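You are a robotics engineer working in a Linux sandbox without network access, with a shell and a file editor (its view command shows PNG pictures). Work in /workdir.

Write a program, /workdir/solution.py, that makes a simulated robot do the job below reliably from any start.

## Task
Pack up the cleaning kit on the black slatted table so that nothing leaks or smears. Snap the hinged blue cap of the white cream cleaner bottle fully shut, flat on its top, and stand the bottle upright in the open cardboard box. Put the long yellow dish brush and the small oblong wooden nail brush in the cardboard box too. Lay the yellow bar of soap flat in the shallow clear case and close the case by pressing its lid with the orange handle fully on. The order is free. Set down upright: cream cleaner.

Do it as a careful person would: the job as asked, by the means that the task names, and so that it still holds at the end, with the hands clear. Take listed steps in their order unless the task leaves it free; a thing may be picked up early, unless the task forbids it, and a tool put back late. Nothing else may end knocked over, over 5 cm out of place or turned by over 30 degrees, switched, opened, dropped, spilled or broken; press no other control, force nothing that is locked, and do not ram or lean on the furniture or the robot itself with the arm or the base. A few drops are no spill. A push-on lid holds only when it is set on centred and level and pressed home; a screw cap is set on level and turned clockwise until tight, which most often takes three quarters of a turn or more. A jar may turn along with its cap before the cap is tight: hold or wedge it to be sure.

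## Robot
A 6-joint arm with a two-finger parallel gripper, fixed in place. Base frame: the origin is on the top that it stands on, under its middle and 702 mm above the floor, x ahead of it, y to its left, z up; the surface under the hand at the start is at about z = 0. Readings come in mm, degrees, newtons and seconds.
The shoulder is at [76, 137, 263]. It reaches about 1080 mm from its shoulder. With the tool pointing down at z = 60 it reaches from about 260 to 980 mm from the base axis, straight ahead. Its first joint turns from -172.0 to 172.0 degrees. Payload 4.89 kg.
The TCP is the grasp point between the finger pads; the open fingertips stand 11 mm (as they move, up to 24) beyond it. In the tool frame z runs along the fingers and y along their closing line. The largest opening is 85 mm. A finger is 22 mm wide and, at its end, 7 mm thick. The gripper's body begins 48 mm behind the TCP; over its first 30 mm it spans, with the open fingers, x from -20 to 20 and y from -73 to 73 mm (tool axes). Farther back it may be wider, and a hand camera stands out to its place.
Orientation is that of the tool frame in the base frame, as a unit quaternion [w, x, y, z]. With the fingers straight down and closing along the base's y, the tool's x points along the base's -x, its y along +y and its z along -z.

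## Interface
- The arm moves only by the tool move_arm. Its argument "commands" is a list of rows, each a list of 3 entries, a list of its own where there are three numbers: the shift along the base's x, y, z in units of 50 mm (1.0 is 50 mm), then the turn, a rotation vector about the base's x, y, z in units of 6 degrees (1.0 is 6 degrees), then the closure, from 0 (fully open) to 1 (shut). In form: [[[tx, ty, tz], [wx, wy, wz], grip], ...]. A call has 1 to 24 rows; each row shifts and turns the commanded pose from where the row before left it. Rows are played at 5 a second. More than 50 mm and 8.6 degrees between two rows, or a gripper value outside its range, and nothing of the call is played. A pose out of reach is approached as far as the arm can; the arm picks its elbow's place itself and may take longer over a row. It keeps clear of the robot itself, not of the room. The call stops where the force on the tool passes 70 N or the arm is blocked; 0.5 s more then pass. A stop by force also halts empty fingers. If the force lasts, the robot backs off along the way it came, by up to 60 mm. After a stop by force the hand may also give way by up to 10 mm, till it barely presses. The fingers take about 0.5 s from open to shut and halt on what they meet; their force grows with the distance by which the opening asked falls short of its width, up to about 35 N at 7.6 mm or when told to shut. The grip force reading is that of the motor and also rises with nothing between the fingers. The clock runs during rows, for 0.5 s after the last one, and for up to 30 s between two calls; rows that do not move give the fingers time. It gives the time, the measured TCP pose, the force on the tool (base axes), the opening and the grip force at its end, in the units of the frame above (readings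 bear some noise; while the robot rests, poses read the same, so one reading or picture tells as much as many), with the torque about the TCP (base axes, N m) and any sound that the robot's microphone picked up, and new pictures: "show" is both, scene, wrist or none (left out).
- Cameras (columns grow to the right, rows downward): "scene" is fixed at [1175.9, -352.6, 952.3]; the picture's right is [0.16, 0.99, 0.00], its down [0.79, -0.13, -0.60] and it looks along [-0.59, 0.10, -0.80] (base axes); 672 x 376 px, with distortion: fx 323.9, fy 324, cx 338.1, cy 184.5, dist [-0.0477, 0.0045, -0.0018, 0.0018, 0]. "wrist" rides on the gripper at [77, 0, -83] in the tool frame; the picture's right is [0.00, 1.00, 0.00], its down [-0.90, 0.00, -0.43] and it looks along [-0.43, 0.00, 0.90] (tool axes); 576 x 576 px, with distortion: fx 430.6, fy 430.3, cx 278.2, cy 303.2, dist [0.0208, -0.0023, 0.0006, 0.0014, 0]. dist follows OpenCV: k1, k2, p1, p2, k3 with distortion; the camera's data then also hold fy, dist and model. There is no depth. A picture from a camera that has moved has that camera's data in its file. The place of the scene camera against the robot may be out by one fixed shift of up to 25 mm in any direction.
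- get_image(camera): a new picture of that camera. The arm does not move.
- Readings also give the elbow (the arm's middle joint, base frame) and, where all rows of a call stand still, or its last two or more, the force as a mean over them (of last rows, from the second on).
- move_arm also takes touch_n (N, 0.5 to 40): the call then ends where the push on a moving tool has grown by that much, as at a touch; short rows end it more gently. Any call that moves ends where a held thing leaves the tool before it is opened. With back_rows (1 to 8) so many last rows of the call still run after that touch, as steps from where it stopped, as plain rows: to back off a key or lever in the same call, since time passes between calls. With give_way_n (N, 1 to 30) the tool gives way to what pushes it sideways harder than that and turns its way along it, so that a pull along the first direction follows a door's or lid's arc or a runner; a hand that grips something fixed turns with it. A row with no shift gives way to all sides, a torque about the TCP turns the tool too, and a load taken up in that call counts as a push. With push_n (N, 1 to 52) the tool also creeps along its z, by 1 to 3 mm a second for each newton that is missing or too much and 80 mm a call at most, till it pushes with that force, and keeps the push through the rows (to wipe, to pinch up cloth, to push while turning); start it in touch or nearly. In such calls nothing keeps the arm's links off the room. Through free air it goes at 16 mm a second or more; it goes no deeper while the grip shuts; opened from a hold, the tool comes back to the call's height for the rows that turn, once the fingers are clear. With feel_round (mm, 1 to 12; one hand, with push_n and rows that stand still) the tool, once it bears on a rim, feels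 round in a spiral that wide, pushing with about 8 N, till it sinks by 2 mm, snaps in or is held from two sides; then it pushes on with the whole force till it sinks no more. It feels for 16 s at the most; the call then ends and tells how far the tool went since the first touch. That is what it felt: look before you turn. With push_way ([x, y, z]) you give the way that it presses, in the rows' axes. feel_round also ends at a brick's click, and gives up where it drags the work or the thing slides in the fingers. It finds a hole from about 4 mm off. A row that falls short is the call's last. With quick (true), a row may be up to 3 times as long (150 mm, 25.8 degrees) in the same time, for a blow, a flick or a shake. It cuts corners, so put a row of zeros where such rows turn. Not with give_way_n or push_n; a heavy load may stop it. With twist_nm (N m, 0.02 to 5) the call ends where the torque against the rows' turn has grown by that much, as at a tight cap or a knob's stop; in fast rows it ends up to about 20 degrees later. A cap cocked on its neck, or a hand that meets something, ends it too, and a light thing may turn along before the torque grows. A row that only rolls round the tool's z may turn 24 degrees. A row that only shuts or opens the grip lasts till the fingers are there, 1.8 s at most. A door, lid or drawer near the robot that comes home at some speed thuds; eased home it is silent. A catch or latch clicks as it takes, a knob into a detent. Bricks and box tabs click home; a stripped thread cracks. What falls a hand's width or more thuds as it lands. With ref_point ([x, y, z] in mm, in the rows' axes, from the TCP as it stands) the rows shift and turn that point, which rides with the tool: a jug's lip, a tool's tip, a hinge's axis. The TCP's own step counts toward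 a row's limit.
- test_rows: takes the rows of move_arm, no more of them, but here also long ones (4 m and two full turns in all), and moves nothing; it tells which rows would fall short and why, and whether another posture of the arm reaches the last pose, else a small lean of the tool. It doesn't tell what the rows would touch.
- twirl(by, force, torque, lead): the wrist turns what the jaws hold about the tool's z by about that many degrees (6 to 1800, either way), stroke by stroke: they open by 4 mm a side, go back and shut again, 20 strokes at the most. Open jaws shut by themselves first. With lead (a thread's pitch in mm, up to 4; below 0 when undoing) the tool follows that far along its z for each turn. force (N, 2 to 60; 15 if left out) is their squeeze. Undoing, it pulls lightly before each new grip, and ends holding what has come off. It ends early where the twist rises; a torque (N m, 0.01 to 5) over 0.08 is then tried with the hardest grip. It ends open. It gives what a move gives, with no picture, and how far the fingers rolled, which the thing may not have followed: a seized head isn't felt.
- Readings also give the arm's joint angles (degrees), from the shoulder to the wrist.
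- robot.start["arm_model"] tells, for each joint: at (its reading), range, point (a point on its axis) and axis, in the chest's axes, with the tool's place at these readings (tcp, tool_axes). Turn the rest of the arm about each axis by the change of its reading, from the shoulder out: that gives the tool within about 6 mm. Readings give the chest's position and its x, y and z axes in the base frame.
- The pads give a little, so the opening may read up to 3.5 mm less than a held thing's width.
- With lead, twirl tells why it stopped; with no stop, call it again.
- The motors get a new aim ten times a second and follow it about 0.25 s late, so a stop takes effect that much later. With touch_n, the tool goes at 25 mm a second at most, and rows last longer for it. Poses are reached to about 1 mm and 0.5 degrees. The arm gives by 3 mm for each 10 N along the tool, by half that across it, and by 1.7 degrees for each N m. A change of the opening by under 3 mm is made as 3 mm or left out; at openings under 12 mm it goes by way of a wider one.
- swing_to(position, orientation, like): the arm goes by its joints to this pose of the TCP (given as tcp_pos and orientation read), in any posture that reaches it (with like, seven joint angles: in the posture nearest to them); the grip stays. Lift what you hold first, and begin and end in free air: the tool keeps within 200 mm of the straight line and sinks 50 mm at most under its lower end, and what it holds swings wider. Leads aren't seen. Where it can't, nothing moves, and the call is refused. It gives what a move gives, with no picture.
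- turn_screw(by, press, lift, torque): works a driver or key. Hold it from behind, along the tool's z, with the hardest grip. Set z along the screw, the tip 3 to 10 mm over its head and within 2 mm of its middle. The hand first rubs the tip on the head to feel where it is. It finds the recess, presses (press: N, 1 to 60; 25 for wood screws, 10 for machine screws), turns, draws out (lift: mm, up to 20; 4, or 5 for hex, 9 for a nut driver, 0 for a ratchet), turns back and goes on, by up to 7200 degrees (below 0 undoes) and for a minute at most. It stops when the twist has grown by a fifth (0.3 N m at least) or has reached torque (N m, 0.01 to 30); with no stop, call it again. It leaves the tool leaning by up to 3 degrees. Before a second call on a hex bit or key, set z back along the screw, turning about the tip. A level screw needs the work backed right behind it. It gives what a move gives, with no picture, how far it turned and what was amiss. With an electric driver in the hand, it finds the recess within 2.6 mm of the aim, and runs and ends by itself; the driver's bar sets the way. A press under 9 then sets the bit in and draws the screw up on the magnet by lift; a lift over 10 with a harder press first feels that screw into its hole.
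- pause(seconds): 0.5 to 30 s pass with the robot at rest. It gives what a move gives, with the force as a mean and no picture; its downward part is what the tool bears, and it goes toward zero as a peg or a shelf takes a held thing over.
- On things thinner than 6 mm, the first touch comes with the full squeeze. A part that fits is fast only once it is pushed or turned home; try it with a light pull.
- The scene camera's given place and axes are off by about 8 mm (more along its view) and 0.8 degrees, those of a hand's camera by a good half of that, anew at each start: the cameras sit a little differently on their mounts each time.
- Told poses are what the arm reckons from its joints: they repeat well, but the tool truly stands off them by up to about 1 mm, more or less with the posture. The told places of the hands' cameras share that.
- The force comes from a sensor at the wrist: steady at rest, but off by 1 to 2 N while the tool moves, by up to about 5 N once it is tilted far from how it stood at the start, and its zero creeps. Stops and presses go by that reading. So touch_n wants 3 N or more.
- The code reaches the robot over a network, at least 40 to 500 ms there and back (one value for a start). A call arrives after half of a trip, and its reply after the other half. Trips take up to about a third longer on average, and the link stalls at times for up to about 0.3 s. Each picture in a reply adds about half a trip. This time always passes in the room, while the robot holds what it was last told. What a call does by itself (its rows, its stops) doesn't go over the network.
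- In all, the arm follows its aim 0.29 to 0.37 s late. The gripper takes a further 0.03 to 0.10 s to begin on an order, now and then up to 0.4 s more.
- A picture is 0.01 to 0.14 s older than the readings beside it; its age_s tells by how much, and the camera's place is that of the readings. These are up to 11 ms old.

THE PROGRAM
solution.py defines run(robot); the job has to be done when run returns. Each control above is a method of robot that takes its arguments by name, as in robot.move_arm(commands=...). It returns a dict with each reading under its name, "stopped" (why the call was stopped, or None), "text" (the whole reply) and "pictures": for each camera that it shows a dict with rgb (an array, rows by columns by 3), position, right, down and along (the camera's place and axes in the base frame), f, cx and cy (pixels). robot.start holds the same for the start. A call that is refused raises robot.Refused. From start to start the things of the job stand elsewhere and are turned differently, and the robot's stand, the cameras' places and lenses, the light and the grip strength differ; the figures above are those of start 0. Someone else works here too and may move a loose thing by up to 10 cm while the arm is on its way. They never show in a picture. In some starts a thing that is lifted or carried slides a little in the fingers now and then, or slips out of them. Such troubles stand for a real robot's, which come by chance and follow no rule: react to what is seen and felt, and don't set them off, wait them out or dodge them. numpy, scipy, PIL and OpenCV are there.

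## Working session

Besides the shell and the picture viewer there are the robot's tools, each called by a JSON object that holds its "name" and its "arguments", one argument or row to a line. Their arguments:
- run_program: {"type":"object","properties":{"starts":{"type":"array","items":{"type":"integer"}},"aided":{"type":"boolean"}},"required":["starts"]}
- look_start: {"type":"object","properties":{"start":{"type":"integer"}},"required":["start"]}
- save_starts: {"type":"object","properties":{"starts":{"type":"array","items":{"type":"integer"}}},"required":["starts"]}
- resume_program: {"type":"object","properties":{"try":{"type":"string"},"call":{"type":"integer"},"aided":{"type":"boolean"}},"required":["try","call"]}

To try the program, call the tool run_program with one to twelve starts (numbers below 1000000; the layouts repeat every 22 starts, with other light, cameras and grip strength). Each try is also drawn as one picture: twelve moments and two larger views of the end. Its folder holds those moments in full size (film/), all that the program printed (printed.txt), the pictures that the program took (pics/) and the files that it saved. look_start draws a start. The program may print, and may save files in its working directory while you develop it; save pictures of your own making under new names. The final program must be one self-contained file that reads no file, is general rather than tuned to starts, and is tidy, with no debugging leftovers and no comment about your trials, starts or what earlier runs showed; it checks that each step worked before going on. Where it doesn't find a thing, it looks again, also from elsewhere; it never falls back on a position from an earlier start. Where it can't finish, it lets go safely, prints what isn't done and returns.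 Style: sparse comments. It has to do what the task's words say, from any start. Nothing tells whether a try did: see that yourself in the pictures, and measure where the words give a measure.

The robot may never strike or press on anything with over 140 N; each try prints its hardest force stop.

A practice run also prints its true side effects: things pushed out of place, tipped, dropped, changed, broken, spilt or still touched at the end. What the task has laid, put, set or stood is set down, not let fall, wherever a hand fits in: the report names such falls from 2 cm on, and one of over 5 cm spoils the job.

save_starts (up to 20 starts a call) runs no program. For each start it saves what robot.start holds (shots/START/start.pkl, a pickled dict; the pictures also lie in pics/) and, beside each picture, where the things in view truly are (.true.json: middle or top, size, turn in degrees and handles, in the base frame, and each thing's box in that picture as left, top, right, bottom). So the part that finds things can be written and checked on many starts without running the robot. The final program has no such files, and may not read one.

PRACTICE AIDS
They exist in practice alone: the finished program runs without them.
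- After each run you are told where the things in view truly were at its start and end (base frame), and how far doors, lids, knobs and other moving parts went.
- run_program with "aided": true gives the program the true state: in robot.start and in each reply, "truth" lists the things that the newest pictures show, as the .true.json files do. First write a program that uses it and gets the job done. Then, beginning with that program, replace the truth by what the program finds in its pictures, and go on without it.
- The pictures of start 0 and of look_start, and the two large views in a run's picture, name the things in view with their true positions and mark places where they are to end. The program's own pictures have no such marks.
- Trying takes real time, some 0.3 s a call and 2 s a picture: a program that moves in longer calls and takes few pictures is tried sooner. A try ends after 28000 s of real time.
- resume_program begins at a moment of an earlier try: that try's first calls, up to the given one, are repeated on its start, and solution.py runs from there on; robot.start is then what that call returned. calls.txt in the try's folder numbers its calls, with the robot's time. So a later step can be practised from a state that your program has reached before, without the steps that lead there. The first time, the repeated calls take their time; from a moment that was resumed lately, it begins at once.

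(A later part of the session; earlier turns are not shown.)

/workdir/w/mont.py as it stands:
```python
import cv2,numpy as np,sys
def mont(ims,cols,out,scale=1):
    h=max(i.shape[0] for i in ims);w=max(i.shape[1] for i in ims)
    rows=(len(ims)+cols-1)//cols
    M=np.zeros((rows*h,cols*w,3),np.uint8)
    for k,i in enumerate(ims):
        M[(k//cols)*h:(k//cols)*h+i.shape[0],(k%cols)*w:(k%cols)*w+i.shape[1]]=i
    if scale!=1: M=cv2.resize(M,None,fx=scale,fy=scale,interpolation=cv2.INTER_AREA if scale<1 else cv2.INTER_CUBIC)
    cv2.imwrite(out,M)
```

{"name": "run_program", "arguments": {
  "starts": [2,3,5,8,9,11,14,17,18,19],
  "aided": true
}}

```text
start 2: the program ran to its end; ended at 101 s after 27 calls; force stops 0; side effects: none; picture: runs/013_start2/film.png
truly, at the start (base frame, mm): cream cleaner flip lid middle [494.0, 4.0, 224.0], turned to 110.0 degrees (shut 0.0, open 150.0); cream cleaner middle [473.0, 26.0, 103.0], turned -138.0 degrees; carton top [782.0, -41.0, 6.0], turned 134.0 degrees; dish brush middle [189.0, -276.0, 20.0], turned -82.0 degrees; dispatch carton middle [783.0, -37.0, 65.0], turned 134.0 degrees; nail brush middle [378.0, -526.0, 17.0], turned 47.0 degrees; bar of soap middle [477.0, -266.0, 15.0], turned 131.0 degrees; clear case top [714.0, -324.0, 4.0], turned -29.0 degrees; clear case middle [714.0, -324.0, 17.0], turned -29.0 degrees
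truly, at the end (base frame, mm): cream cleaner flip lid middle [494.0, 4.0, 224.0], turned to 110.0 degrees (shut 0.0, open 150.0); cream cleaner middle [473.0, 26.0, 103.0], turned -138.0 degrees; dish brush middle [189.0, -276.0, 20.0], turned -82.0 degrees; dispatch carton middle [783.0, -37.0, 65.0], turned 134.0 degrees; nail brush middle [378.0, -526.0, 17.0], turned 47.0 degrees; bar of soap middle [477.0, -266.0, 15.0], turned 131.0 degrees; clear case middle [714.0, -324.0, 17.0], turned -29.0 degrees; case handle middle [555.0, -591.0, 15.0], turned to -0.0 degrees (shut 0.0, open 180.0); clear case lid middle [565.0, -580.0, 7.0], turned -45.0 degrees
truly, parts that move: cream cleaner flip lid turns from 0 (shut) to 150 (open) degrees: 110 at the start, 110 to 110 on the way, 110 at the end; case handle turns from 0 (shut) to 180 (open) degrees: -0 at the start, -0 to -0 on the way, -0 at the end
{'name': 'clear case lid', 'centre': [565.0, -580.0, 7.0], 'size': [274.0, 168.0, 26.0], 'yaw': -45.0, 'tilt': 4, 'foot_top_z': [-13.0, 26.0]} {'name': 'case handle', 'centre': [555.0, -591.0, 15.0], 'handles': [[549.0, -597.0, 16.0]], 'moves': 'turns', 'axis': [-0.71, 0.71, 0.0], 'pivot': [567.0, -579.0, 14.0], 'now': -0.0, 'shut_open': [0.0, 180.0]}

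start 3: the program ran to its end; ended at 89 s after 27 calls; force stops 0; side effects: none; picture: runs/013_start3/film.png
truly, at the start (base frame, mm): cream cleaner flip lid middle [480.0, -19.0, 224.0], turned to 110.0 degrees (shut 0.0, open 150.0); cream cleaner middle [501.0, 3.0, 103.0], turned 136.0 degrees; dish brush middle [267.0, -276.0, 19.0], turned 153.0 degrees; dispatch carton middle [808.0, -8.0, 65.0], turned 137.0 degrees; nail brush middle [569.0, -138.0, 17.0], turned -176.0 degrees; bar of soap middle [349.0, -184.0, 15.0], turned -72.0 degrees; clear case top [740.0, -329.0, 4.0], turned 167.0 degrees; clear case middle [740.0, -329.0, 17.0], turned 167.0 degrees
truly, at the end (base frame, mm): cream cleaner flip lid middle [480.0, -19.0, 224.0], turned to 110.0 degrees (shut 0.0, open 150.0); cream cleaner middle [501.0, 3.0, 103.0], turned 136.0 degrees; dish brush middle [267.0, -276.0, 19.0], turned 153.0 degrees; dispatch carton middle [808.0, -8.0, 65.0], turned 137.0 degrees; nail brush middle [569.0, -138.0, 17.0], turned -176.0 degrees; bar of soap middle [349.0, -184.0, 15.0], turned -72.0 degrees; clear case top [740.0, -329.0, 4.0], turned 167.0 degrees; clear case middle [740.0, -329.0, 17.0], turned 167.0 degrees; case handle middle [590.0, -556.0, 15.0], turned to -0.0 degrees (shut 0.0, open 180.0); clear case lid middle [600.0, -545.0, 7.0], turned -45.0 degrees
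truly, parts that move: cream cleaner flip lid turns from 0 (shut) to 150 (open) degrees: 110 at the start, 110 to 110 on the way, 110 at the end; case handle turns from 0 (shut) to 180 (open) degrees: -0 at the start, -0 to -0 on the way, -0 at the end
MOVED flat brush [373.0, 91.0, 4.0] [376.0, 92.0, 13.0] 33.0 34.0 26.9 [369.6, -33.5, 340.7]
MOVED flat brush [376.0, 92.0, 13.0] [373.0, 91.0, 4.0] 34.0 33.0 26.9 [369.6, -33.5, 340.7]
MOVED laundry brush [399.0, 202.0, 36.0] [399.0, 205.0, 12.0] 50.0 47.0 26.9 [369.6, -33.5, 340.7]
MOVED flat brush [373.0, 91.0, 4.0] [376.0, 92.0, 13.0] 33.0 34.0 31.2 [426.5, -149.5, 361.6]
MOVED flat brush [376.0, 92.0, 13.0] [373.0, 91.0, 4.0] 34.0 33.0 31.2 [426.5, -149.5, 361.6]
MOVED flat brush [373.0, 91.0, 4.0] [376.0, 92.0, 13.0] 33.0 34.0 35.5 [541.0, -16.1, 328.7]
MOVED flat brush [376.0, 92.0, 13.0] [373.0, 91.0, 4.0] 34.0 33.0 35.5 [541.0, -16.1, 328.7]
MOVED laundry brush [399.0, 205.0, 12.0] [399.0, 202.0, 36.0] 47.0 50.0 35.5 [541.0, -16.1, 328.7]
MOVED laundry brush [399.0, 202.0, 36.0] [399.0, 205.0, 12.0] 50.0 47.0 35.5 [541.0, -16.1, 328.7]
MOVED flat brush [373.0, 91.0, 4.0] [376.0, 92.0, 13.0] 33.0 34.0 38.2 [500.8, 2.3, 295.5]
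MOVED flat brush [376.0, 92.0, 13.0] [373.0, 91.0, 4.0] 34.0 33.0 38.2 [500.8, 2.3, 295.5]
MOVED laundry brush [399.0, 205.0, 12.0] [399.0, 202.0, 36.0] 47.0 50.0 38.2 [500.8, 2.3, 295.5]
MOVED laundry brush [399.0, 202.0, 36.0] [399.0, 205.0, 12.0] 50.0 47.0 38.2 [500.8, 2.3, 295.5]
MOVED laundry brush [399.0, 205.0, 12.0] [399.0, 202.0, 36.0] 47.0 50.0 46.4 [580.5, -137.9, 250.7]
MOVED laundry brush [399.0, 202.0, 36.0] [399.0, 205.0, 12.0] 50.0 47.0 48.5 [568.6, -137.3, 114.8]
MOVED laundry brush [399.0, 205.0, 12.0] [399.0, 202.0, 36.0] 47.0 50.0 54.5 [348.7, -184.4, 114.8]
MOVED laundry brush [399.0, 202.0, 36.0] [399.0, 205.0, 12.0] 50.0 47.0 54.5 [348.7, -184.4, 114.8]
{'name': 'clear case lid', 'centre': [600.0, -545.0, 7.0], 'size': [274.0, 168.0, 26.0], 'yaw': -45.0, 'tilt': 4, 'foot_top_z': [-13.0, 26.0]} {'name': 'case handle', 'centre': [590.0, -556.0, 15.0], 'handles': [[584.0, -561.0, 16.0]], 'moves': 'turns', 'axis': [-0.71, 0.71, 0.0], 'pivot': [602.0, -543.0, 14.0], 'now': -0.0, 'shut_open': [0.0, 180.0]}

start 5: the program ran to its end; ended at 96 s after 28 calls; force stops 0; side effects: none; picture: runs/013_start5/film.png
truly, at the start (base frame, mm): cream cleaner flip lid middle [463.0, -43.0, 224.0], turned to 110.0 degrees (shut 0.0, open 150.0); cream cleaner middle [438.0, -60.0, 103.0], turned -56.0 degrees; carton top [765.0, 6.0, 6.0], turned 146.0 degrees; dish brush middle [245.0, -386.0, 20.0], turned 180.0 degrees; dispatch carton middle [765.0, 9.0, 65.0], turned 146.0 degrees; nail brush middle [582.0, -248.0, 17.0], turned 73.0 degrees; bar of soap middle [465.0, -296.0, 15.0], turned -130.0 degrees; clear case top [710.0, -374.0, 4.0], turned 64.0 degrees; clear case middle [710.0, -374.0, 17.0], turned 64.0 degrees
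truly, at the end (base frame, mm): cream cleaner flip lid middle [463.0, -43.0, 224.0], turned to 110.0 degrees (shut 0.0, open 150.0); cream cleaner middle [438.0, -60.0, 103.0], turned -56.0 degrees; dish brush middle [245.0, -386.0, 20.0], turned 180.0 degrees; dispatch carton middle [765.0, 9.0, 65.0], turned 146.0 degrees; nail brush middle [582.0, -248.0, 17.0], turned 73.0 degrees; bar of soap middle [465.0, -296.0, 15.0], turned -130.0 degrees; clear case top [710.0, -374.0, 4.0], turned 64.0 degrees; clear case middle [710.0, -374.0, 17.0], turned 64.0 degrees; case handle middle [555.0, -591.0, 15.0], turned to -0.0 degrees (shut 0.0, open 180.0); clear case lid middle [565.0, -580.0, 7.0], turned -45.0 degrees
truly, parts that move: cream cleaner flip lid turns from 0 (shut) to 150 (open) degrees: 110 at the start, 110 to 110 on the way, 110 at the end; case handle turns from 0 (shut) to 180 (open) degrees: -0 at the start, -0 to -0 on the way, -0 at the end
MOVED flat brush [340.0, 57.0, 13.0] [338.0, 56.0, 4.0] 34.0 33.0 23.6 [473.8, -110.6, 361.7]
MOVED flat brush [338.0, 56.0, 4.0] [340.0, 57.0, 13.0] 33.0 34.0 28.1 [368.7, -34.1, 340.7]
MOVED flat brush [340.0, 57.0, 13.0] [338.0, 56.0, 4.0] 34.0 33.0 28.1 [368.7, -34.1, 340.7]
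MOVED laundry brush [363.0, 167.0, 36.0] [364.0, 169.0, 12.0] 50.0 47.0 28.1 [368.7, -34.1, 340.7]
MOVED flat brush [338.0, 56.0, 4.0] [340.0, 57.0, 13.0] 33.0 34.0 32.5 [426.9, -149.4, 361.4]
MOVED flat brush [340.0, 57.0, 13.0] [338.0, 56.0, 4.0] 34.0 33.0 32.5 [426.9, -149.4, 361.4]
MOVED flat brush [338.0, 56.0, 4.0] [340.0, 57.0, 13.0] 33.0 34.0 37.0 [478.6, -78.5, 329.0]
MOVED flat brush [340.0, 57.0, 13.0] [338.0, 56.0, 4.0] 34.0 33.0 37.0 [478.6, -78.5, 329.0]
MOVED laundry brush [364.0, 169.0, 12.0] [363.0, 167.0, 36.0] 47.0 50.0 37.0 [478.6, -78.5, 329.0]
MOVED laundry brush [363.0, 167.0, 36.0] [364.0, 169.0, 12.0] 50.0 47.0 37.0 [478.6, -78.5, 329.0]
MOVED flat brush [338.0, 56.0, 4.0] [340.0, 57.0, 13.0] 33.0 34.0 40.1 [437.7, -61.0, 295.6]
MOVED flat brush [340.0, 57.0, 13.0] [338.0, 56.0, 4.0] 34.0 33.0 40.1 [437.7, -61.0, 295.6]
MOVED laundry brush [364.0, 169.0, 12.0] [363.0, 167.0, 36.0] 47.0 50.0 40.1 [437.7, -61.0, 295.6]
MOVED laundry brush [363.0, 167.0, 36.0] [364.0, 169.0, 12.0] 50.0 47.0 40.1 [437.7, -61.0, 295.6]
MOVED shoe brush [514.0, 239.0, 11.0] [485.0, 267.0, 17.0] 35.0 36.0 46.0 [690.1, 51.5, 360.4]
MOVED flat brush [338.0, 56.0, 4.0] [340.0, 57.0, 13.0] 33.0 34.0 52.3 [581.6, -247.6, 115.5]
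MOVED flat brush [340.0, 57.0, 13.0] [338.0, 56.0, 4.0] 34.0 33.0 52.3 [581.6, -247.6, 115.5]
MOVED flat brush [338.0, 56.0, 4.0] [340.0, 57.0, 13.0] 33.0 34.0 59.1 [471.5, -287.4, 248.9]
MOVED flat brush [340.0, 57.0, 13.0] [338.0, 56.0, 4.0] 34.0 33.0 59.1 [471.5, -287.4, 248.9]
MOVED flat brush [338.0, 56.0, 4.0] [340.0, 57.0, 13.0] 33.0 34.0 61.3 [465.2, -295.4, 115.1]
MOVED flat brush [340.0, 57.0, 13.0] [338.0, 56.0, 4.0] 34.0 33.0 61.3 [465.2, -295.4, 115.1]
{'name': 'clear case lid', 'centre': [565.0, -580.0, 7.0], 'size': [274.0, 168.0, 26.0], 'yaw': -45.0, 'tilt': 4, 'foot_top_z': [-13.0, 26.0]} {'name': 'case handle', 'centre': [555.0, -591.0, 15.0], 'handles': [[549.0, -597.0, 16.0]], 'moves': 'turns', 'axis': [-0.71, 0.71, 0.0], 'pivot': [567.0, -579.0, 14.0], 'now': -0.0, 'shut_open': [0.0, 180.0]}

start 8: the program ran to its end; ended at 102 s after 27 calls; force stops 0; side effects: none; picture: runs/013_start8/film.png
truly, at the start (base frame, mm): cream cleaner flip lid middle [389.0, 5.0, 224.0], turned to 110.0 degrees (shut 0.0, open 150.0); cream cleaner middle [393.0, -25.0, 103.0], turned 7.0 degrees; carton top [763.0, -19.0, 6.0], turned 128.0 degrees; dish brush middle [166.0, -373.0, 20.0], turned 141.0 degrees; dispatch carton middle [764.0, -15.0, 65.0], turned 128.0 degrees; nail brush middle [356.0, -281.0, 17.0], turned 54.0 degrees; bar of soap middle [496.0, -174.0, 15.0], turned 72.0 degrees; clear case top [672.0, -318.0, 4.0], turned -45.0 degrees; clear case middle [672.0, -318.0, 17.0], turned -45.0 degrees; flat brush middle [340.0, 57.0, 13.0], turned 34.0 degrees; flat brush sleeve middle [338.0, 55.0, 8.0]; laundry brush middle [363.0, 167.0, 36.0], turned 50.0 degrees
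truly, at the end (base frame, mm): cream cleaner flip lid middle [389.0, 5.0, 224.0], turned to 110.0 degrees (shut 0.0, open 150.0); cream cleaner middle [393.0, -25.0, 103.0], turned 7.0 degrees; carton top [763.0, -19.0, 6.0], turned 128.0 degrees; dish brush middle [166.0, -373.0, 20.0], turned 141.0 degrees; dispatch carton middle [764.0, -15.0, 65.0], turned 128.0 degrees; nail brush middle [356.0, -281.0, 17.0], turned 54.0 degrees; bar of soap middle [496.0, -174.0, 15.0], turned 72.0 degrees; clear case top [672.0, -318.0, 4.0], turned -45.0 degrees; clear case middle [672.0, -318.0, 17.0], turned -45.0 degrees; case handle middle [555.0, -591.0, 15.0], turned to -0.0 degrees (shut 0.0, open 180.0); clear case lid middle [565.0, -580.0, 7.0], turned -45.0 degrees
truly, parts that move: cream cleaner flip lid turns from 0 (shut) to 150 (open) degrees: 110 at the start, 110 to 110 on the way, 110 at the end; case handle turns from 0 (shut) to 180 (open) degrees: -0 at the start, -0 to -0 on the way, -0 at the end
{'name': 'clear case lid', 'centre': [565.0, -580.0, 7.0], 'size': [274.0, 168.0, 26.0], 'yaw': -45.0, 'tilt': 4, 'foot_top_z': [-13.0, 26.0]} {'name': 'case handle', 'centre': [555.0, -591.0, 15.0], 'handles': [[549.0, -597.0, 16.0]], 'moves': 'turns', 'axis': [-0.71, 0.71, 0.0], 'pivot': [567.0, -579.0, 14.0], 'now': -0.0, 'shut_open': [0.0, 180.0]}

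start 9: the program ran to its end; ended at 93 s after 27 calls; force stops 0; side effects: none; picture: runs/013_start9/film.png
truly, at the start (base frame, mm): cream cleaner flip lid middle [570.0, -40.0, 224.0], turned to 110.0 degrees (shut 0.0, open 150.0); cream cleaner middle [598.0, -29.0, 103.0], turned 111.0 degrees; carton top [806.0, -155.0, 6.0], turned -45.0 degrees; dish brush middle [181.0, -376.0, 20.0], turned 82.0 degrees; dispatch carton middle [806.0, -159.0, 65.0], turned -45.0 degrees; nail brush middle [450.0, -377.0, 17.0], turned 140.0 degrees; bar of soap middle [448.0, -203.0, 15.0], turned -39.0 degrees; clear case top [679.0, -332.0, 4.0], turned -43.0 degrees; clear case middle [679.0, -332.0, 17.0], turned -43.0 degrees
truly, at the end (base frame, mm): cream cleaner flip lid middle [570.0, -40.0, 224.0], turned to 110.0 degrees (shut 0.0, open 150.0); cream cleaner middle [598.0, -29.0, 103.0], turned 111.0 degrees; carton top [806.0, -155.0, 6.0], turned -45.0 degrees; dish brush middle [181.0, -376.0, 20.0], turned 82.0 degrees; dispatch carton middle [806.0, -159.0, 65.0], turned -45.0 degrees; nail brush middle [450.0, -377.0, 17.0], turned 140.0 degrees; bar of soap middle [448.0, -203.0, 15.0], turned -39.0 degrees; clear case top [679.0, -332.0, 4.0], turned -43.0 degrees; clear case middle [679.0, -332.0, 17.0], turned -43.0 degrees; case handle middle [555.0, -662.0, 15.0], turned to -0.0 degrees (shut 0.0, open 180.0); clear case lid middle [565.0, -651.0, 7.0], turned -45.0 degrees
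truly, parts that move: cream cleaner flip lid turns from 0 (shut) to 150 (open) degrees: 110 at the start, 110 to 110 on the way, 110 at the end; case handle turns from 0 (shut) to 180 (open) degrees: -0 at the start, -0 to -0 on the way, -0 at the end
426.0, -149.4, 361.9]
MOVED flat brush [340.0, -14.0, 13.0] [338.0, -15.0, 4.0] 34.0 33.0 31.9 [426.0, -149.4, 361.9]
MOVED laundry brush [364.0, 98.0, 12.0] [363.0, 96.0, 36.0] 47.0 50.0 31.9 [426.0, -149.4, 361.9]
MOVED laundry brush [363.0, 96.0, 36.0] [364.0, 98.0, 12.0] 50.0 47.0 31.9 [426.0, -149.4, 361.9]
MOVED flat brush [338.0, -15.0, 4.0] [340.0, -14.0, 13.0] 33.0 34.0 36.3 [637.9, -48.3, 329.0]
MOVED laundry brush [364.0, 98.0, 12.0] [363.0, 96.0, 36.0] 47.0 50.0 36.3 [637.9, -48.3, 329.0]
MOVED flat brush [340.0, -14.0, 13.0] [338.0, -15.0, 4.0] 34.0 33.0 36.3 [637.9, -48.3, 329.0]
MOVED laundry brush [363.0, 96.0, 36.0] [364.0, 98.0, 12.0] 50.0 47.0 36.3 [637.9, -48.3, 329.0]
MOVED laundry brush [364.0, 98.0, 12.0] [363.0, 96.0, 36.0] 47.0 50.0 39.8 [597.6, -29.1, 295.8]
MOVED flat brush [338.0, -15.0, 4.0] [340.0, -14.0, 13.0] 33.0 34.0 39.8 [597.6, -29.1, 295.8]
MOVED flat brush [340.0, -14.0, 13.0] [338.0, -15.0, 4.0] 34.0 33.0 39.8 [597.6, -29.1, 295.8]
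MOVED laundry brush [363.0, 96.0, 36.0] [364.0, 98.0, 12.0] 50.0 47.0 39.8 [597.6, -29.1, 295.8]
MOVED flat brush [338.0, -15.0, 4.0] [340.0, -14.0, 13.0] 33.0 34.0 51.1 [449.5, -377.0, 115.6]
MOVED flat brush [340.0, -14.0, 13.0] [338.0, -15.0, 4.0] 34.0 33.0 51.1 [449.5, -377.0, 115.6]
MOVED flat brush [338.0, -15.0, 4.0] [340.0, -14.0, 13.0] 33.0 34.0 53.6 [456.8, -209.9, 249.1]
MOVED flat brush [340.0, -14.0, 13.0] [338.0, -15.0, 4.0] 34.0 33.0 53.6 [456.8, -209.9, 249.1]
MOVED laundry brush [364.0, 98.0, 12.0] [363.0, 96.0, 36.0] 47.0 50.0 53.6 [456.8, -209.9, 249.1]
MOVED laundry brush [363.0, 96.0, 36.0] [364.0, 98.0, 12.0] 50.0 47.0 53.6 [456.8, -209.9, 249.1]
MOVED flat brush [338.0, -15.0, 4.0] [340.0, -14.0, 13.0] 33.0 34.0 55.8 [448.0, -202.8, 114.7]
MOVED flat brush [340.0, -14.0, 13.0] [338.0, -15.0, 4.0] 34.0 33.0 55.8 [448.0, -202.8, 114.7]
MOVED laundry brush [364.0, 98.0, 12.0] [363.0, 96.0, 36.0] 47.0 50.0 55.8 [448.0, -202.8, 114.7]
MOVED laundry brush [363.0, 96.0, 36.0] [364.0, 98.0, 12.0] 50.0 47.0 55.8 [448.0, -202.8, 114.7]
MOVED flat brush [338.0, -15.0, 4.0] [340.0, -14.0, 13.0] 33.0 34.0 61.5 [181.0, -375.7, 114.5]
{'name': 'clear case lid', 'centre': [565.0, -651.0, 7.0], 'size': [274.0, 168.0, 26.0], 'yaw': -45.0, 'tilt': 4, 'foot_top_z': [-13.0, 26.0]} {'name': 'case handle', 'centre': [555.0, -662.0, 15.0], 'handles': [[549.0, -668.0, 16.0]], 'moves': 'turns', 'axis': [-0.71, 0.71, 0.0], 'pivot': [567.0, -649.0, 14.0], 'now': -0.0, 'shut_open': [0.0, 180.0]}

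start 11: the program ran to its end; ended at 93 s after 25 calls; force stops 0; side effects: none; picture: runs/013_start11/film.png
truly, at the start (base frame, mm): cream cleaner flip lid middle [653.0, -70.0, 224.0], turned to 110.0 degrees (shut 0.0, open 150.0); cream cleaner middle [682.0, -61.0, 103.0], turned 106.0 degrees; carton top [972.0, -136.0, 6.0], turned -38.0 degrees; dish brush middle [465.0, -486.0, 20.0], turned 84.0 degrees; dispatch carton middle [972.0, -140.0, 65.0], turned -38.0 degrees; nail brush middle [412.0, -296.0, 17.0], turned 136.0 degrees; bar of soap middle [574.0, -218.0, 15.0], turned -176.0 degrees; clear case top [808.0, -340.0, 4.0], turned -32.0 degrees; clear case middle [808.0, -340.0, 17.0], turned -32.0 degrees; laundry brush middle [505.0, 96.0, 36.0], turned 50.0 degrees; flat brush middle [482.0, -14.0, 13.0], turned 34.0 degrees; laundry brush sleeve middle [503.0, 94.0, 16.0]; flat brush sleeve middle [479.0, -15.0, 8.0]; sauce ladle sleeve middle [377.0, -25.0, 7.0]; shoe brush sleeve middle [640.0, 178.0, 12.0]; ladle sleeve middle [475.0, 160.0, 9.0]
truly, at the end (base frame, mm): cream cleaner flip lid middle [653.0, -70.0, 224.0], turned to 110.0 degrees (shut 0.0, open 150.0); cream cleaner middle [682.0, -61.0, 103.0], turned 106.0 degrees; dish brush middle [465.0, -486.0, 20.0], turned 84.0 degrees; dispatch carton middle [972.0, -140.0, 65.0], turned -38.0 degrees; nail brush middle [412.0, -296.0, 17.0], turned 136.0 degrees; bar of soap middle [574.0, -218.0, 15.0], turned -176.0 degrees; clear case top [808.0, -340.0, 4.0], turned -32.0 degrees; clear case middle [808.0, -340.0, 17.0], turned -32.0 degrees; case handle middle [696.0, -662.0, 15.0], turned to -0.0 degrees (shut 0.0, open 180.0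); clear case lid middle [707.0, -651.0, 7.0], turned -45.0 degrees
truly, parts that move: cream cleaner flip lid turns from 0 (shut) to 150 (open) degrees: 110 at the start, 110 to 110 on the way, 110 at the end; case handle turns from 0 (shut) to 180 (open) degrees: -0 at the start, -0 to -0 on the way, -0 at the end
MOVED flat brush [482.0, -14.0, 13.0] [479.0, -15.0, 4.0] 34.0 33.0 40.9 [681.7, -60.9, 295.1]
skip lid [ 690. -612.  204.   45.   20.    0.] -30.673092568799802
{'name': 'clear case lid', 'centre': [707.0, -651.0, 7.0], 'size': [274.0, 168.0, 26.0], 'yaw': -45.0, 'tilt': 4, 'foot_top_z': [-13.0, 26.0]} {'name': 'case handle', 'centre': [696.0, -662.0, 15.0], 'handles': [[690.0, -668.0, 16.0]], 'moves': 'turns', 'axis': [-0.71, 0.71, 0.0], 'pivot': [708.0, -649.0, 14.0], 'now': -0.0, 'shut_open': [0.0, 180.0]}

start 14: the program ran to its end; ended at 95 s after 25 calls; force stops 0; side effects: none; picture: runs/013_start14/film.png
truly, at the start (base frame, mm): cream cleaner flip lid middle [572.0, -114.0, 224.0], turned to 110.0 degrees (shut 0.0, open 150.0); cream cleaner middle [549.0, -95.0, 103.0], turned -130.0 degrees; carton top [955.0, -136.0, 6.0], turned 42.0 degrees; dish brush middle [297.0, -318.0, 20.0], turned 125.0 degrees; dispatch carton middle [959.0, -137.0, 65.0], turned 42.0 degrees; nail brush middle [483.0, -473.0, 17.0], turned 169.0 degrees; bar of soap middle [492.0, -250.0, 15.0], turned 120.0 degrees; clear case top [813.0, -400.0, 4.0], turned 132.0 degrees; clear case middle [813.0, -400.0, 17.0], turned 132.0 degrees; laundry brush middle [505.0, 96.0, 36.0], turned 50.0 degrees; flat brush middle [482.0, -14.0, 13.0], turned 34.0 degrees; flat brush sleeve middle [479.0, -15.0, 8.0]; laundry brush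 sleeve middle [503.0, 94.0, 16.0]; shoe brush sleeve middle [640.0, 178.0, 12.0]; ladle sleeve middle [475.0, 160.0, 9.0]
truly, at the end (base frame, mm): cream cleaner flip lid middle [572.0, -114.0, 224.0], turned to 110.0 degrees (shut 0.0, open 150.0); cream cleaner middle [549.0, -95.0, 103.0], turned -130.0 degrees; carton top [955.0, -136.0, 6.0], turned 42.0 degrees; dish brush middle [297.0, -318.0, 20.0], turned 125.0 degrees; dispatch carton middle [959.0, -137.0, 65.0], turned 42.0 degrees; nail brush middle [483.0, -473.0, 17.0], turned 169.0 degrees; bar of soap middle [492.0, -250.0, 15.0], turned 120.0 degrees; clear case top [813.0, -400.0, 4.0], turned 132.0 degrees; clear case middle [813.0, -400.0, 17.0], turned 132.0 degrees; case handle middle [696.0, -662.0, 15.0], turned to -0.0 degrees (shut 0.0, open 180.0); clear case lid middle [707.0, -651.0, 7.0], turned -45.0 degrees
truly, parts that move: cream cleaner flip lid turns from 0 (shut) to 150 (open) degrees: 110 at the start, 110 to 110 on the way, 110 at the end; case handle turns from 0 (shut) to 180 (open) degrees: -0 at the start, -0 to -0 on the way, -0 at the end
skip lid [ 690. -612.  204.   45.   20.    0.] -30.137388492549917
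{'name': 'clear case lid', 'centre': [707.0, -651.0, 7.0], 'size': [274.0, 168.0, 26.0], 'yaw': -45.0, 'tilt': 4, 'foot_top_z': [-13.0, 26.0]} {'name': 'case handle', 'centre': [696.0, -662.0, 15.0], 'handles': [[690.0, -668.0, 16.0]], 'moves': 'turns', 'axis': [-0.71, 0.71, 0.0], 'pivot': [708.0, -649.0, 14.0], 'now': -0.0, 'shut_open': [0.0, 180.0]}

start 17: the program ran to its end; ended at 97 s after 27 calls; force stops 0; side effects: none; picture: runs/013_start17/film.png
truly, at the start (base frame, mm): cream cleaner flip lid middle [713.0, 114.0, 224.0], turned to 110.0 degrees (shut 0.0, open 150.0); cream cleaner middle [688.0, 133.0, 103.0], turned -126.0 degrees; carton top [839.0, -39.0, 6.0], turned -54.0 degrees; dish brush middle [291.0, -266.0, 20.0], turned 17.0 degrees; dispatch carton middle [838.0, -43.0, 65.0], turned -54.0 degrees; nail brush middle [436.0, -370.0, 17.0], turned 164.0 degrees; bar of soap middle [547.0, -185.0, 15.0], turned 111.0 degrees; clear case top [743.0, -318.0, 4.0], turned -45.0 degrees; clear case middle [743.0, -318.0, 17.0], turned -45.0 degrees
truly, at the end (base frame, mm): cream cleaner flip lid middle [713.0, 114.0, 224.0], turned to 110.0 degrees (shut 0.0, open 150.0); cream cleaner middle [688.0, 133.0, 103.0], turned -126.0 degrees; carton top [839.0, -39.0, 6.0], turned -54.0 degrees; dish brush middle [291.0, -266.0, 20.0], turned 17.0 degrees; dispatch carton middle [838.0, -43.0, 65.0], turned -54.0 degrees; nail brush middle [436.0, -370.0, 17.0], turned 164.0 degrees; bar of soap middle [547.0, -185.0, 15.0], turned 111.0 degrees; clear case top [743.0, -318.0, 4.0], turned -45.0 degrees; clear case middle [743.0, -318.0, 17.0], turned -45.0 degrees; case handle middle [625.0, -591.0,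 15.0], turned to -0.0 degrees (shut 0.0, open 180.0); clear case lid middle [636.0, -580.0, 7.0], turned -45.0 degrees
truly, parts that move: cream cleaner flip lid turns from 0 (shut) to 150 (open) degrees: 110 at the start, 110 to 110 on the way, 110 at the end; case handle turns from 0 (shut) to 180 (open) degrees: -0 at the start, -0 to -0 on the way, -0 at the end
MOVED laundry brush [434.0, 167.0, 36.0] [435.0, 169.0, 12.0] 50.0 47.0 23.5 [472.8, -110.3, 362.4]
MOVED laundry brush [435.0, 169.0, 12.0] [434.0, 167.0, 36.0] 47.0 50.0 27.9 [369.5, -33.5, 341.8]
MOVED laundry brush [434.0, 167.0, 36.0] [435.0, 169.0, 12.0] 50.0 47.0 27.9 [369.5, -33.5, 341.8]
MOVED laundry brush [435.0, 169.0, 12.0] [434.0, 167.0, 36.0] 47.0 50.0 36.8 [727.5, 113.2, 329.2]
MOVED laundry brush [434.0, 167.0, 36.0] [435.0, 169.0, 12.0] 50.0 47.0 36.8 [727.5, 113.2, 329.2]
MOVED flat brush [411.0, 57.0, 13.0] [408.0, 56.0, 4.0] 34.0 33.0 36.8 [727.5, 113.2, 329.2]
MOVED laundry brush [435.0, 169.0, 12.0] [434.0, 167.0, 36.0] 47.0 50.0 40.9 [689.1, 132.5, 295.5]
MOVED laundry brush [434.0, 167.0, 36.0] [435.0, 169.0, 12.0] 50.0 47.0 40.9 [689.1, 132.5, 295.5]
MOVED flat brush [408.0, 56.0, 4.0] [411.0, 57.0, 13.0] 33.0 34.0 40.9 [689.1, 132.5, 295.5]
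MOVED laundry brush [435.0, 169.0, 12.0] [434.0, 167.0, 36.0] 47.0 50.0 56.8 [551.6, -195.2, 249.1]
MOVED laundry brush [434.0, 167.0, 36.0] [435.0, 169.0, 12.0] 50.0 47.0 56.8 [551.6, -195.2, 249.1]
MOVED laundry brush [435.0, 169.0, 12.0] [434.0, 167.0, 36.0] 47.0 50.0 59.1 [546.6, -185.2, 114.8]
MOVED laundry brush [434.0, 167.0, 36.0] [435.0, 169.0, 12.0] 50.0 47.0 59.1 [546.6, -185.2, 114.8]
{'name': 'clear case lid', 'centre': [636.0, -580.0, 7.0], 'size': [274.0, 168.0, 26.0], 'yaw': -45.0, 'tilt': 4, 'foot_top_z': [-13.0, 26.0]} {'name': 'case handle', 'centre': [625.0, -591.0, 15.0], 'handles': [[619.0, -597.0, 16.0]], 'moves': 'turns', 'axis': [-0.71, 0.71, 0.0], 'pivot': [638.0, -578.0, 14.0], 'now': -0.0, 'shut_open': [0.0, 180.0]}

start 18: the program ran to its end; ended at 96 s after 27 calls; force stops 0; side effects: none; picture: runs/013_start18/film.png
truly, at the start (base frame, mm): cream cleaner flip lid middle [546.0, 49.0, 224.0], turned to 110.0 degrees (shut 0.0, open 150.0); cream cleaner middle [576.0, 46.0, 103.0], turned 84.0 degrees; carton top [806.0, -85.0, 6.0], turned -45.0 degrees; dish brush middle [184.0, -246.0, 20.0], turned -133.0 degrees; dispatch carton middle [806.0, -88.0, 65.0], turned -45.0 degrees; nail brush middle [279.0, -320.0, 17.0], turned -101.0 degrees; bar of soap middle [411.0, -221.0, 15.0], turned 63.0 degrees; clear case top [672.0, -318.0, 4.0], turned -45.0 degrees; clear case middle [672.0, -318.0, 17.0], turned -45.0 degrees
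truly, at the end (base frame, mm): cream cleaner flip lid middle [546.0, 49.0, 224.0], turned to 110.0 degrees (shut 0.0, open 150.0); cream cleaner middle [576.0, 46.0, 103.0], turned 84.0 degrees; carton top [806.0, -85.0, 6.0], turned -45.0 degrees; dish brush middle [184.0, -246.0, 20.0], turned -133.0 degrees; dispatch carton middle [806.0, -88.0, 65.0], turned -45.0 degrees; nail brush middle [279.0, -320.0, 17.0], turned -101.0 degrees; bar of soap middle [411.0, -221.0, 15.0], turned 63.0 degrees; clear case top [672.0, -318.0, 4.0], turned -45.0 degrees; clear case middle [672.0, -318.0, 17.0], turned -45.0 degrees; case handle middle [555.0, -591.0, 15.0], turned to -0.0 degrees (shut 0.0, open 180.0); clear case lid middle [565.0, -580.0, 7.0], turned -45.0 degrees
truly, parts that move: cream cleaner flip lid turns from 0 (shut) to 150 (open) degrees: 110 at the start, 110 to 110 on the way, 110 at the end; case handle turns from 0 (shut) to 180 (open) degrees: -0 at the start, -0 to -0 on the way, -0 at the end
MOVED flat brush [340.0, 57.0, 13.0] [338.0, 56.0, 4.0] 34.0 33.0 37.2 [615.8, 25.5, 329.1]
MOVED flat brush [338.0, 56.0, 4.0] [340.0, 57.0, 13.0] 33.0 34.0 42.1 [576.7, 46.6, 294.9]
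{'name': 'clear case lid', 'centre': [565.0, -580.0, 7.0], 'size': [274.0, 168.0, 26.0], 'yaw': -45.0, 'tilt': 4, 'foot_top_z': [-13.0, 26.0]} {'name': 'case handle', 'centre': [555.0, -591.0, 15.0], 'handles': [[549.0, -597.0, 16.0]], 'moves': 'turns', 'axis': [-0.71, 0.71, 0.0], 'pivot': [567.0, -579.0, 14.0], 'now': -0.0, 'shut_open': [0.0, 180.0]}

start 19: the program ran to its end; ended at 87 s after 25 calls; force stops 0; side effects: none; picture: runs/013_start19/film.png
truly, at the start (base frame, mm): cream cleaner flip lid middle [692.0, -4.0, 224.0], turned to 110.0 degrees (shut 0.0, open 150.0); cream cleaner middle [680.0, -33.0, 103.0], turned -22.0 degrees; dish brush middle [321.0, -294.0, 20.0], turned 124.0 degrees; dispatch carton middle [947.0, -159.0, 65.0], turned -45.0 degrees; nail brush middle [709.0, -258.0, 17.0], turned -30.0 degrees; bar of soap middle [506.0, -323.0, 15.0], turned 106.0 degrees; clear case top [853.0, -429.0, 4.0], turned 118.0 degrees; clear case middle [853.0, -429.0, 17.0], turned 118.0 degrees
truly, at the end (base frame, mm): cream cleaner flip lid middle [692.0, -4.0, 224.0], turned to 110.0 degrees (shut 0.0, open 150.0); cream cleaner middle [680.0, -33.0, 103.0], turned -22.0 degrees; dish brush middle [321.0, -294.0, 20.0], turned 124.0 degrees; dispatch carton middle [947.0, -159.0, 65.0], turned -45.0 degrees; nail brush middle [709.0, -258.0, 17.0], turned -30.0 degrees; bar of soap middle [506.0, -323.0, 15.0], turned 106.0 degrees; clear case top [853.0, -429.0, 4.0], turned 118.0 degrees; clear case middle [853.0, -429.0, 17.0], turned 118.0 degrees; case handle middle [696.0, -662.0, 15.0], turned to -0.0 degrees (shut 0.0, open 180.0); clear case lid middle [706.0, -651.0, 7.0], turned -45.0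 degrees
truly, parts that move: cream cleaner flip lid turns from 0 (shut) to 150 (open) degrees: 110 at the start, 110 to 110 on the way, 110 at the end; case handle turns from 0 (shut) to 180 (open) degrees: -0 at the start, -0 to -0 on the way, -0 at the end
skip lid [ 689. -612.  204.   45.   20.    0.] -29.985321736440824
{'name': 'clear case lid', 'centre': [706.0, -651.0, 7.0], 'size': [274.0, 168.0, 26.0], 'yaw': -45.0, 'tilt': 4, 'foot_top_z': [-13.0, 26.0]} {'name': 'case handle', 'centre': [696.0, -662.0, 15.0], 'handles': [[690.0, -668.0, 16.0]], 'moves': 'turns', 'axis': [-0.71, 0.71, 0.0], 'pivot': [708.0, -649.0, 14.0], 'now': -0.0, 'shut_open': [0.0, 180.0]}
```

```bash
cd /workdir; cat > w/data.py <<'E'
import pickle,glob,cv2,numpy as np
def runs(): return sorted(glob.glob('/workdir/runs/012_*')+glob.glob('/workdir/runs/013_*'),key=lambda s:int(s.split('start')[-1]))
def load(d):
    L=pickle.load(open(d+'/log.pkl','rb'))
    for r in L:
        c=r['pictures']['wrist']; c['rgb']=cv2.imdecode(c['rgb'],1)
    return L
E
python3 - <<'E'
import sys;sys.path.insert(0,'w')
from mont import *;from data import *
L=load('runs/013_start9')
mont([r['pictures']['wrist']['rgb'][...,::-1] for r in L[:12]],4,'w/a.png',.8)
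for d in runs():
    c=load(d)[0]['pictures']['wrist']; print(d[-8:],c['f'],c['fy'],c['cx'],c['cy'],c['dist'],c['age_s'])
E
```

```text
2_start1 430.6 430.3 278.2 303.2 [ 0.0208 -0.0023  0.0006  0.0014  0.    ] 0.045
3_start2 430.6 430.3 278.2 303.2 [ 0.0208 -0.0023  0.0006  0.0014  0.    ] 0.122
3_start3 430.6 430.3 278.2 303.2 [ 0.0208 -0.0023  0.0006  0.0014  0.    ] 0.036
3_start5 430.6 430.3 278.2 303.2 [ 0.0208 -0.0023  0.0006  0.0014  0.    ] 0.052
3_start8 430.6 430.3 278.2 303.2 [ 0.0208 -0.0023  0.0006  0.0014  0.    ] 0.028
3_start9 430.6 430.3 278.2 303.2 [ 0.0208 -0.0023  0.0006  0.0014  0.    ] 0.134
_start11 430.6 430.3 278.2 303.2 [ 0.0208 -0.0023  0.0006  0.0014  0.    ] 0.045
_start13 430.6 430.3 278.2 303.2 [ 0.0208 -0.0023  0.0006  0.0014  0.    ] 0.039
_start14 430.6 430.3 278.2 303.2 [ 0.0208 -0.0023  0.0006  0.0014  0.    ] 0.05
_start17 430.6 430.3 278.2 303.2 [ 0.0208 -0.0023  0.0006  0.0014  0.    ] 0.028
_start18 430.6 430.3 278.2 303.2 [ 0.0208 -0.0023  0.0006  0.0014  0.    ] 0.114
_start19 430.6 430.3 278.2 303.2 [ 0.0208 -0.0023  0.0006  0.0014  0.    ] 0.045
```

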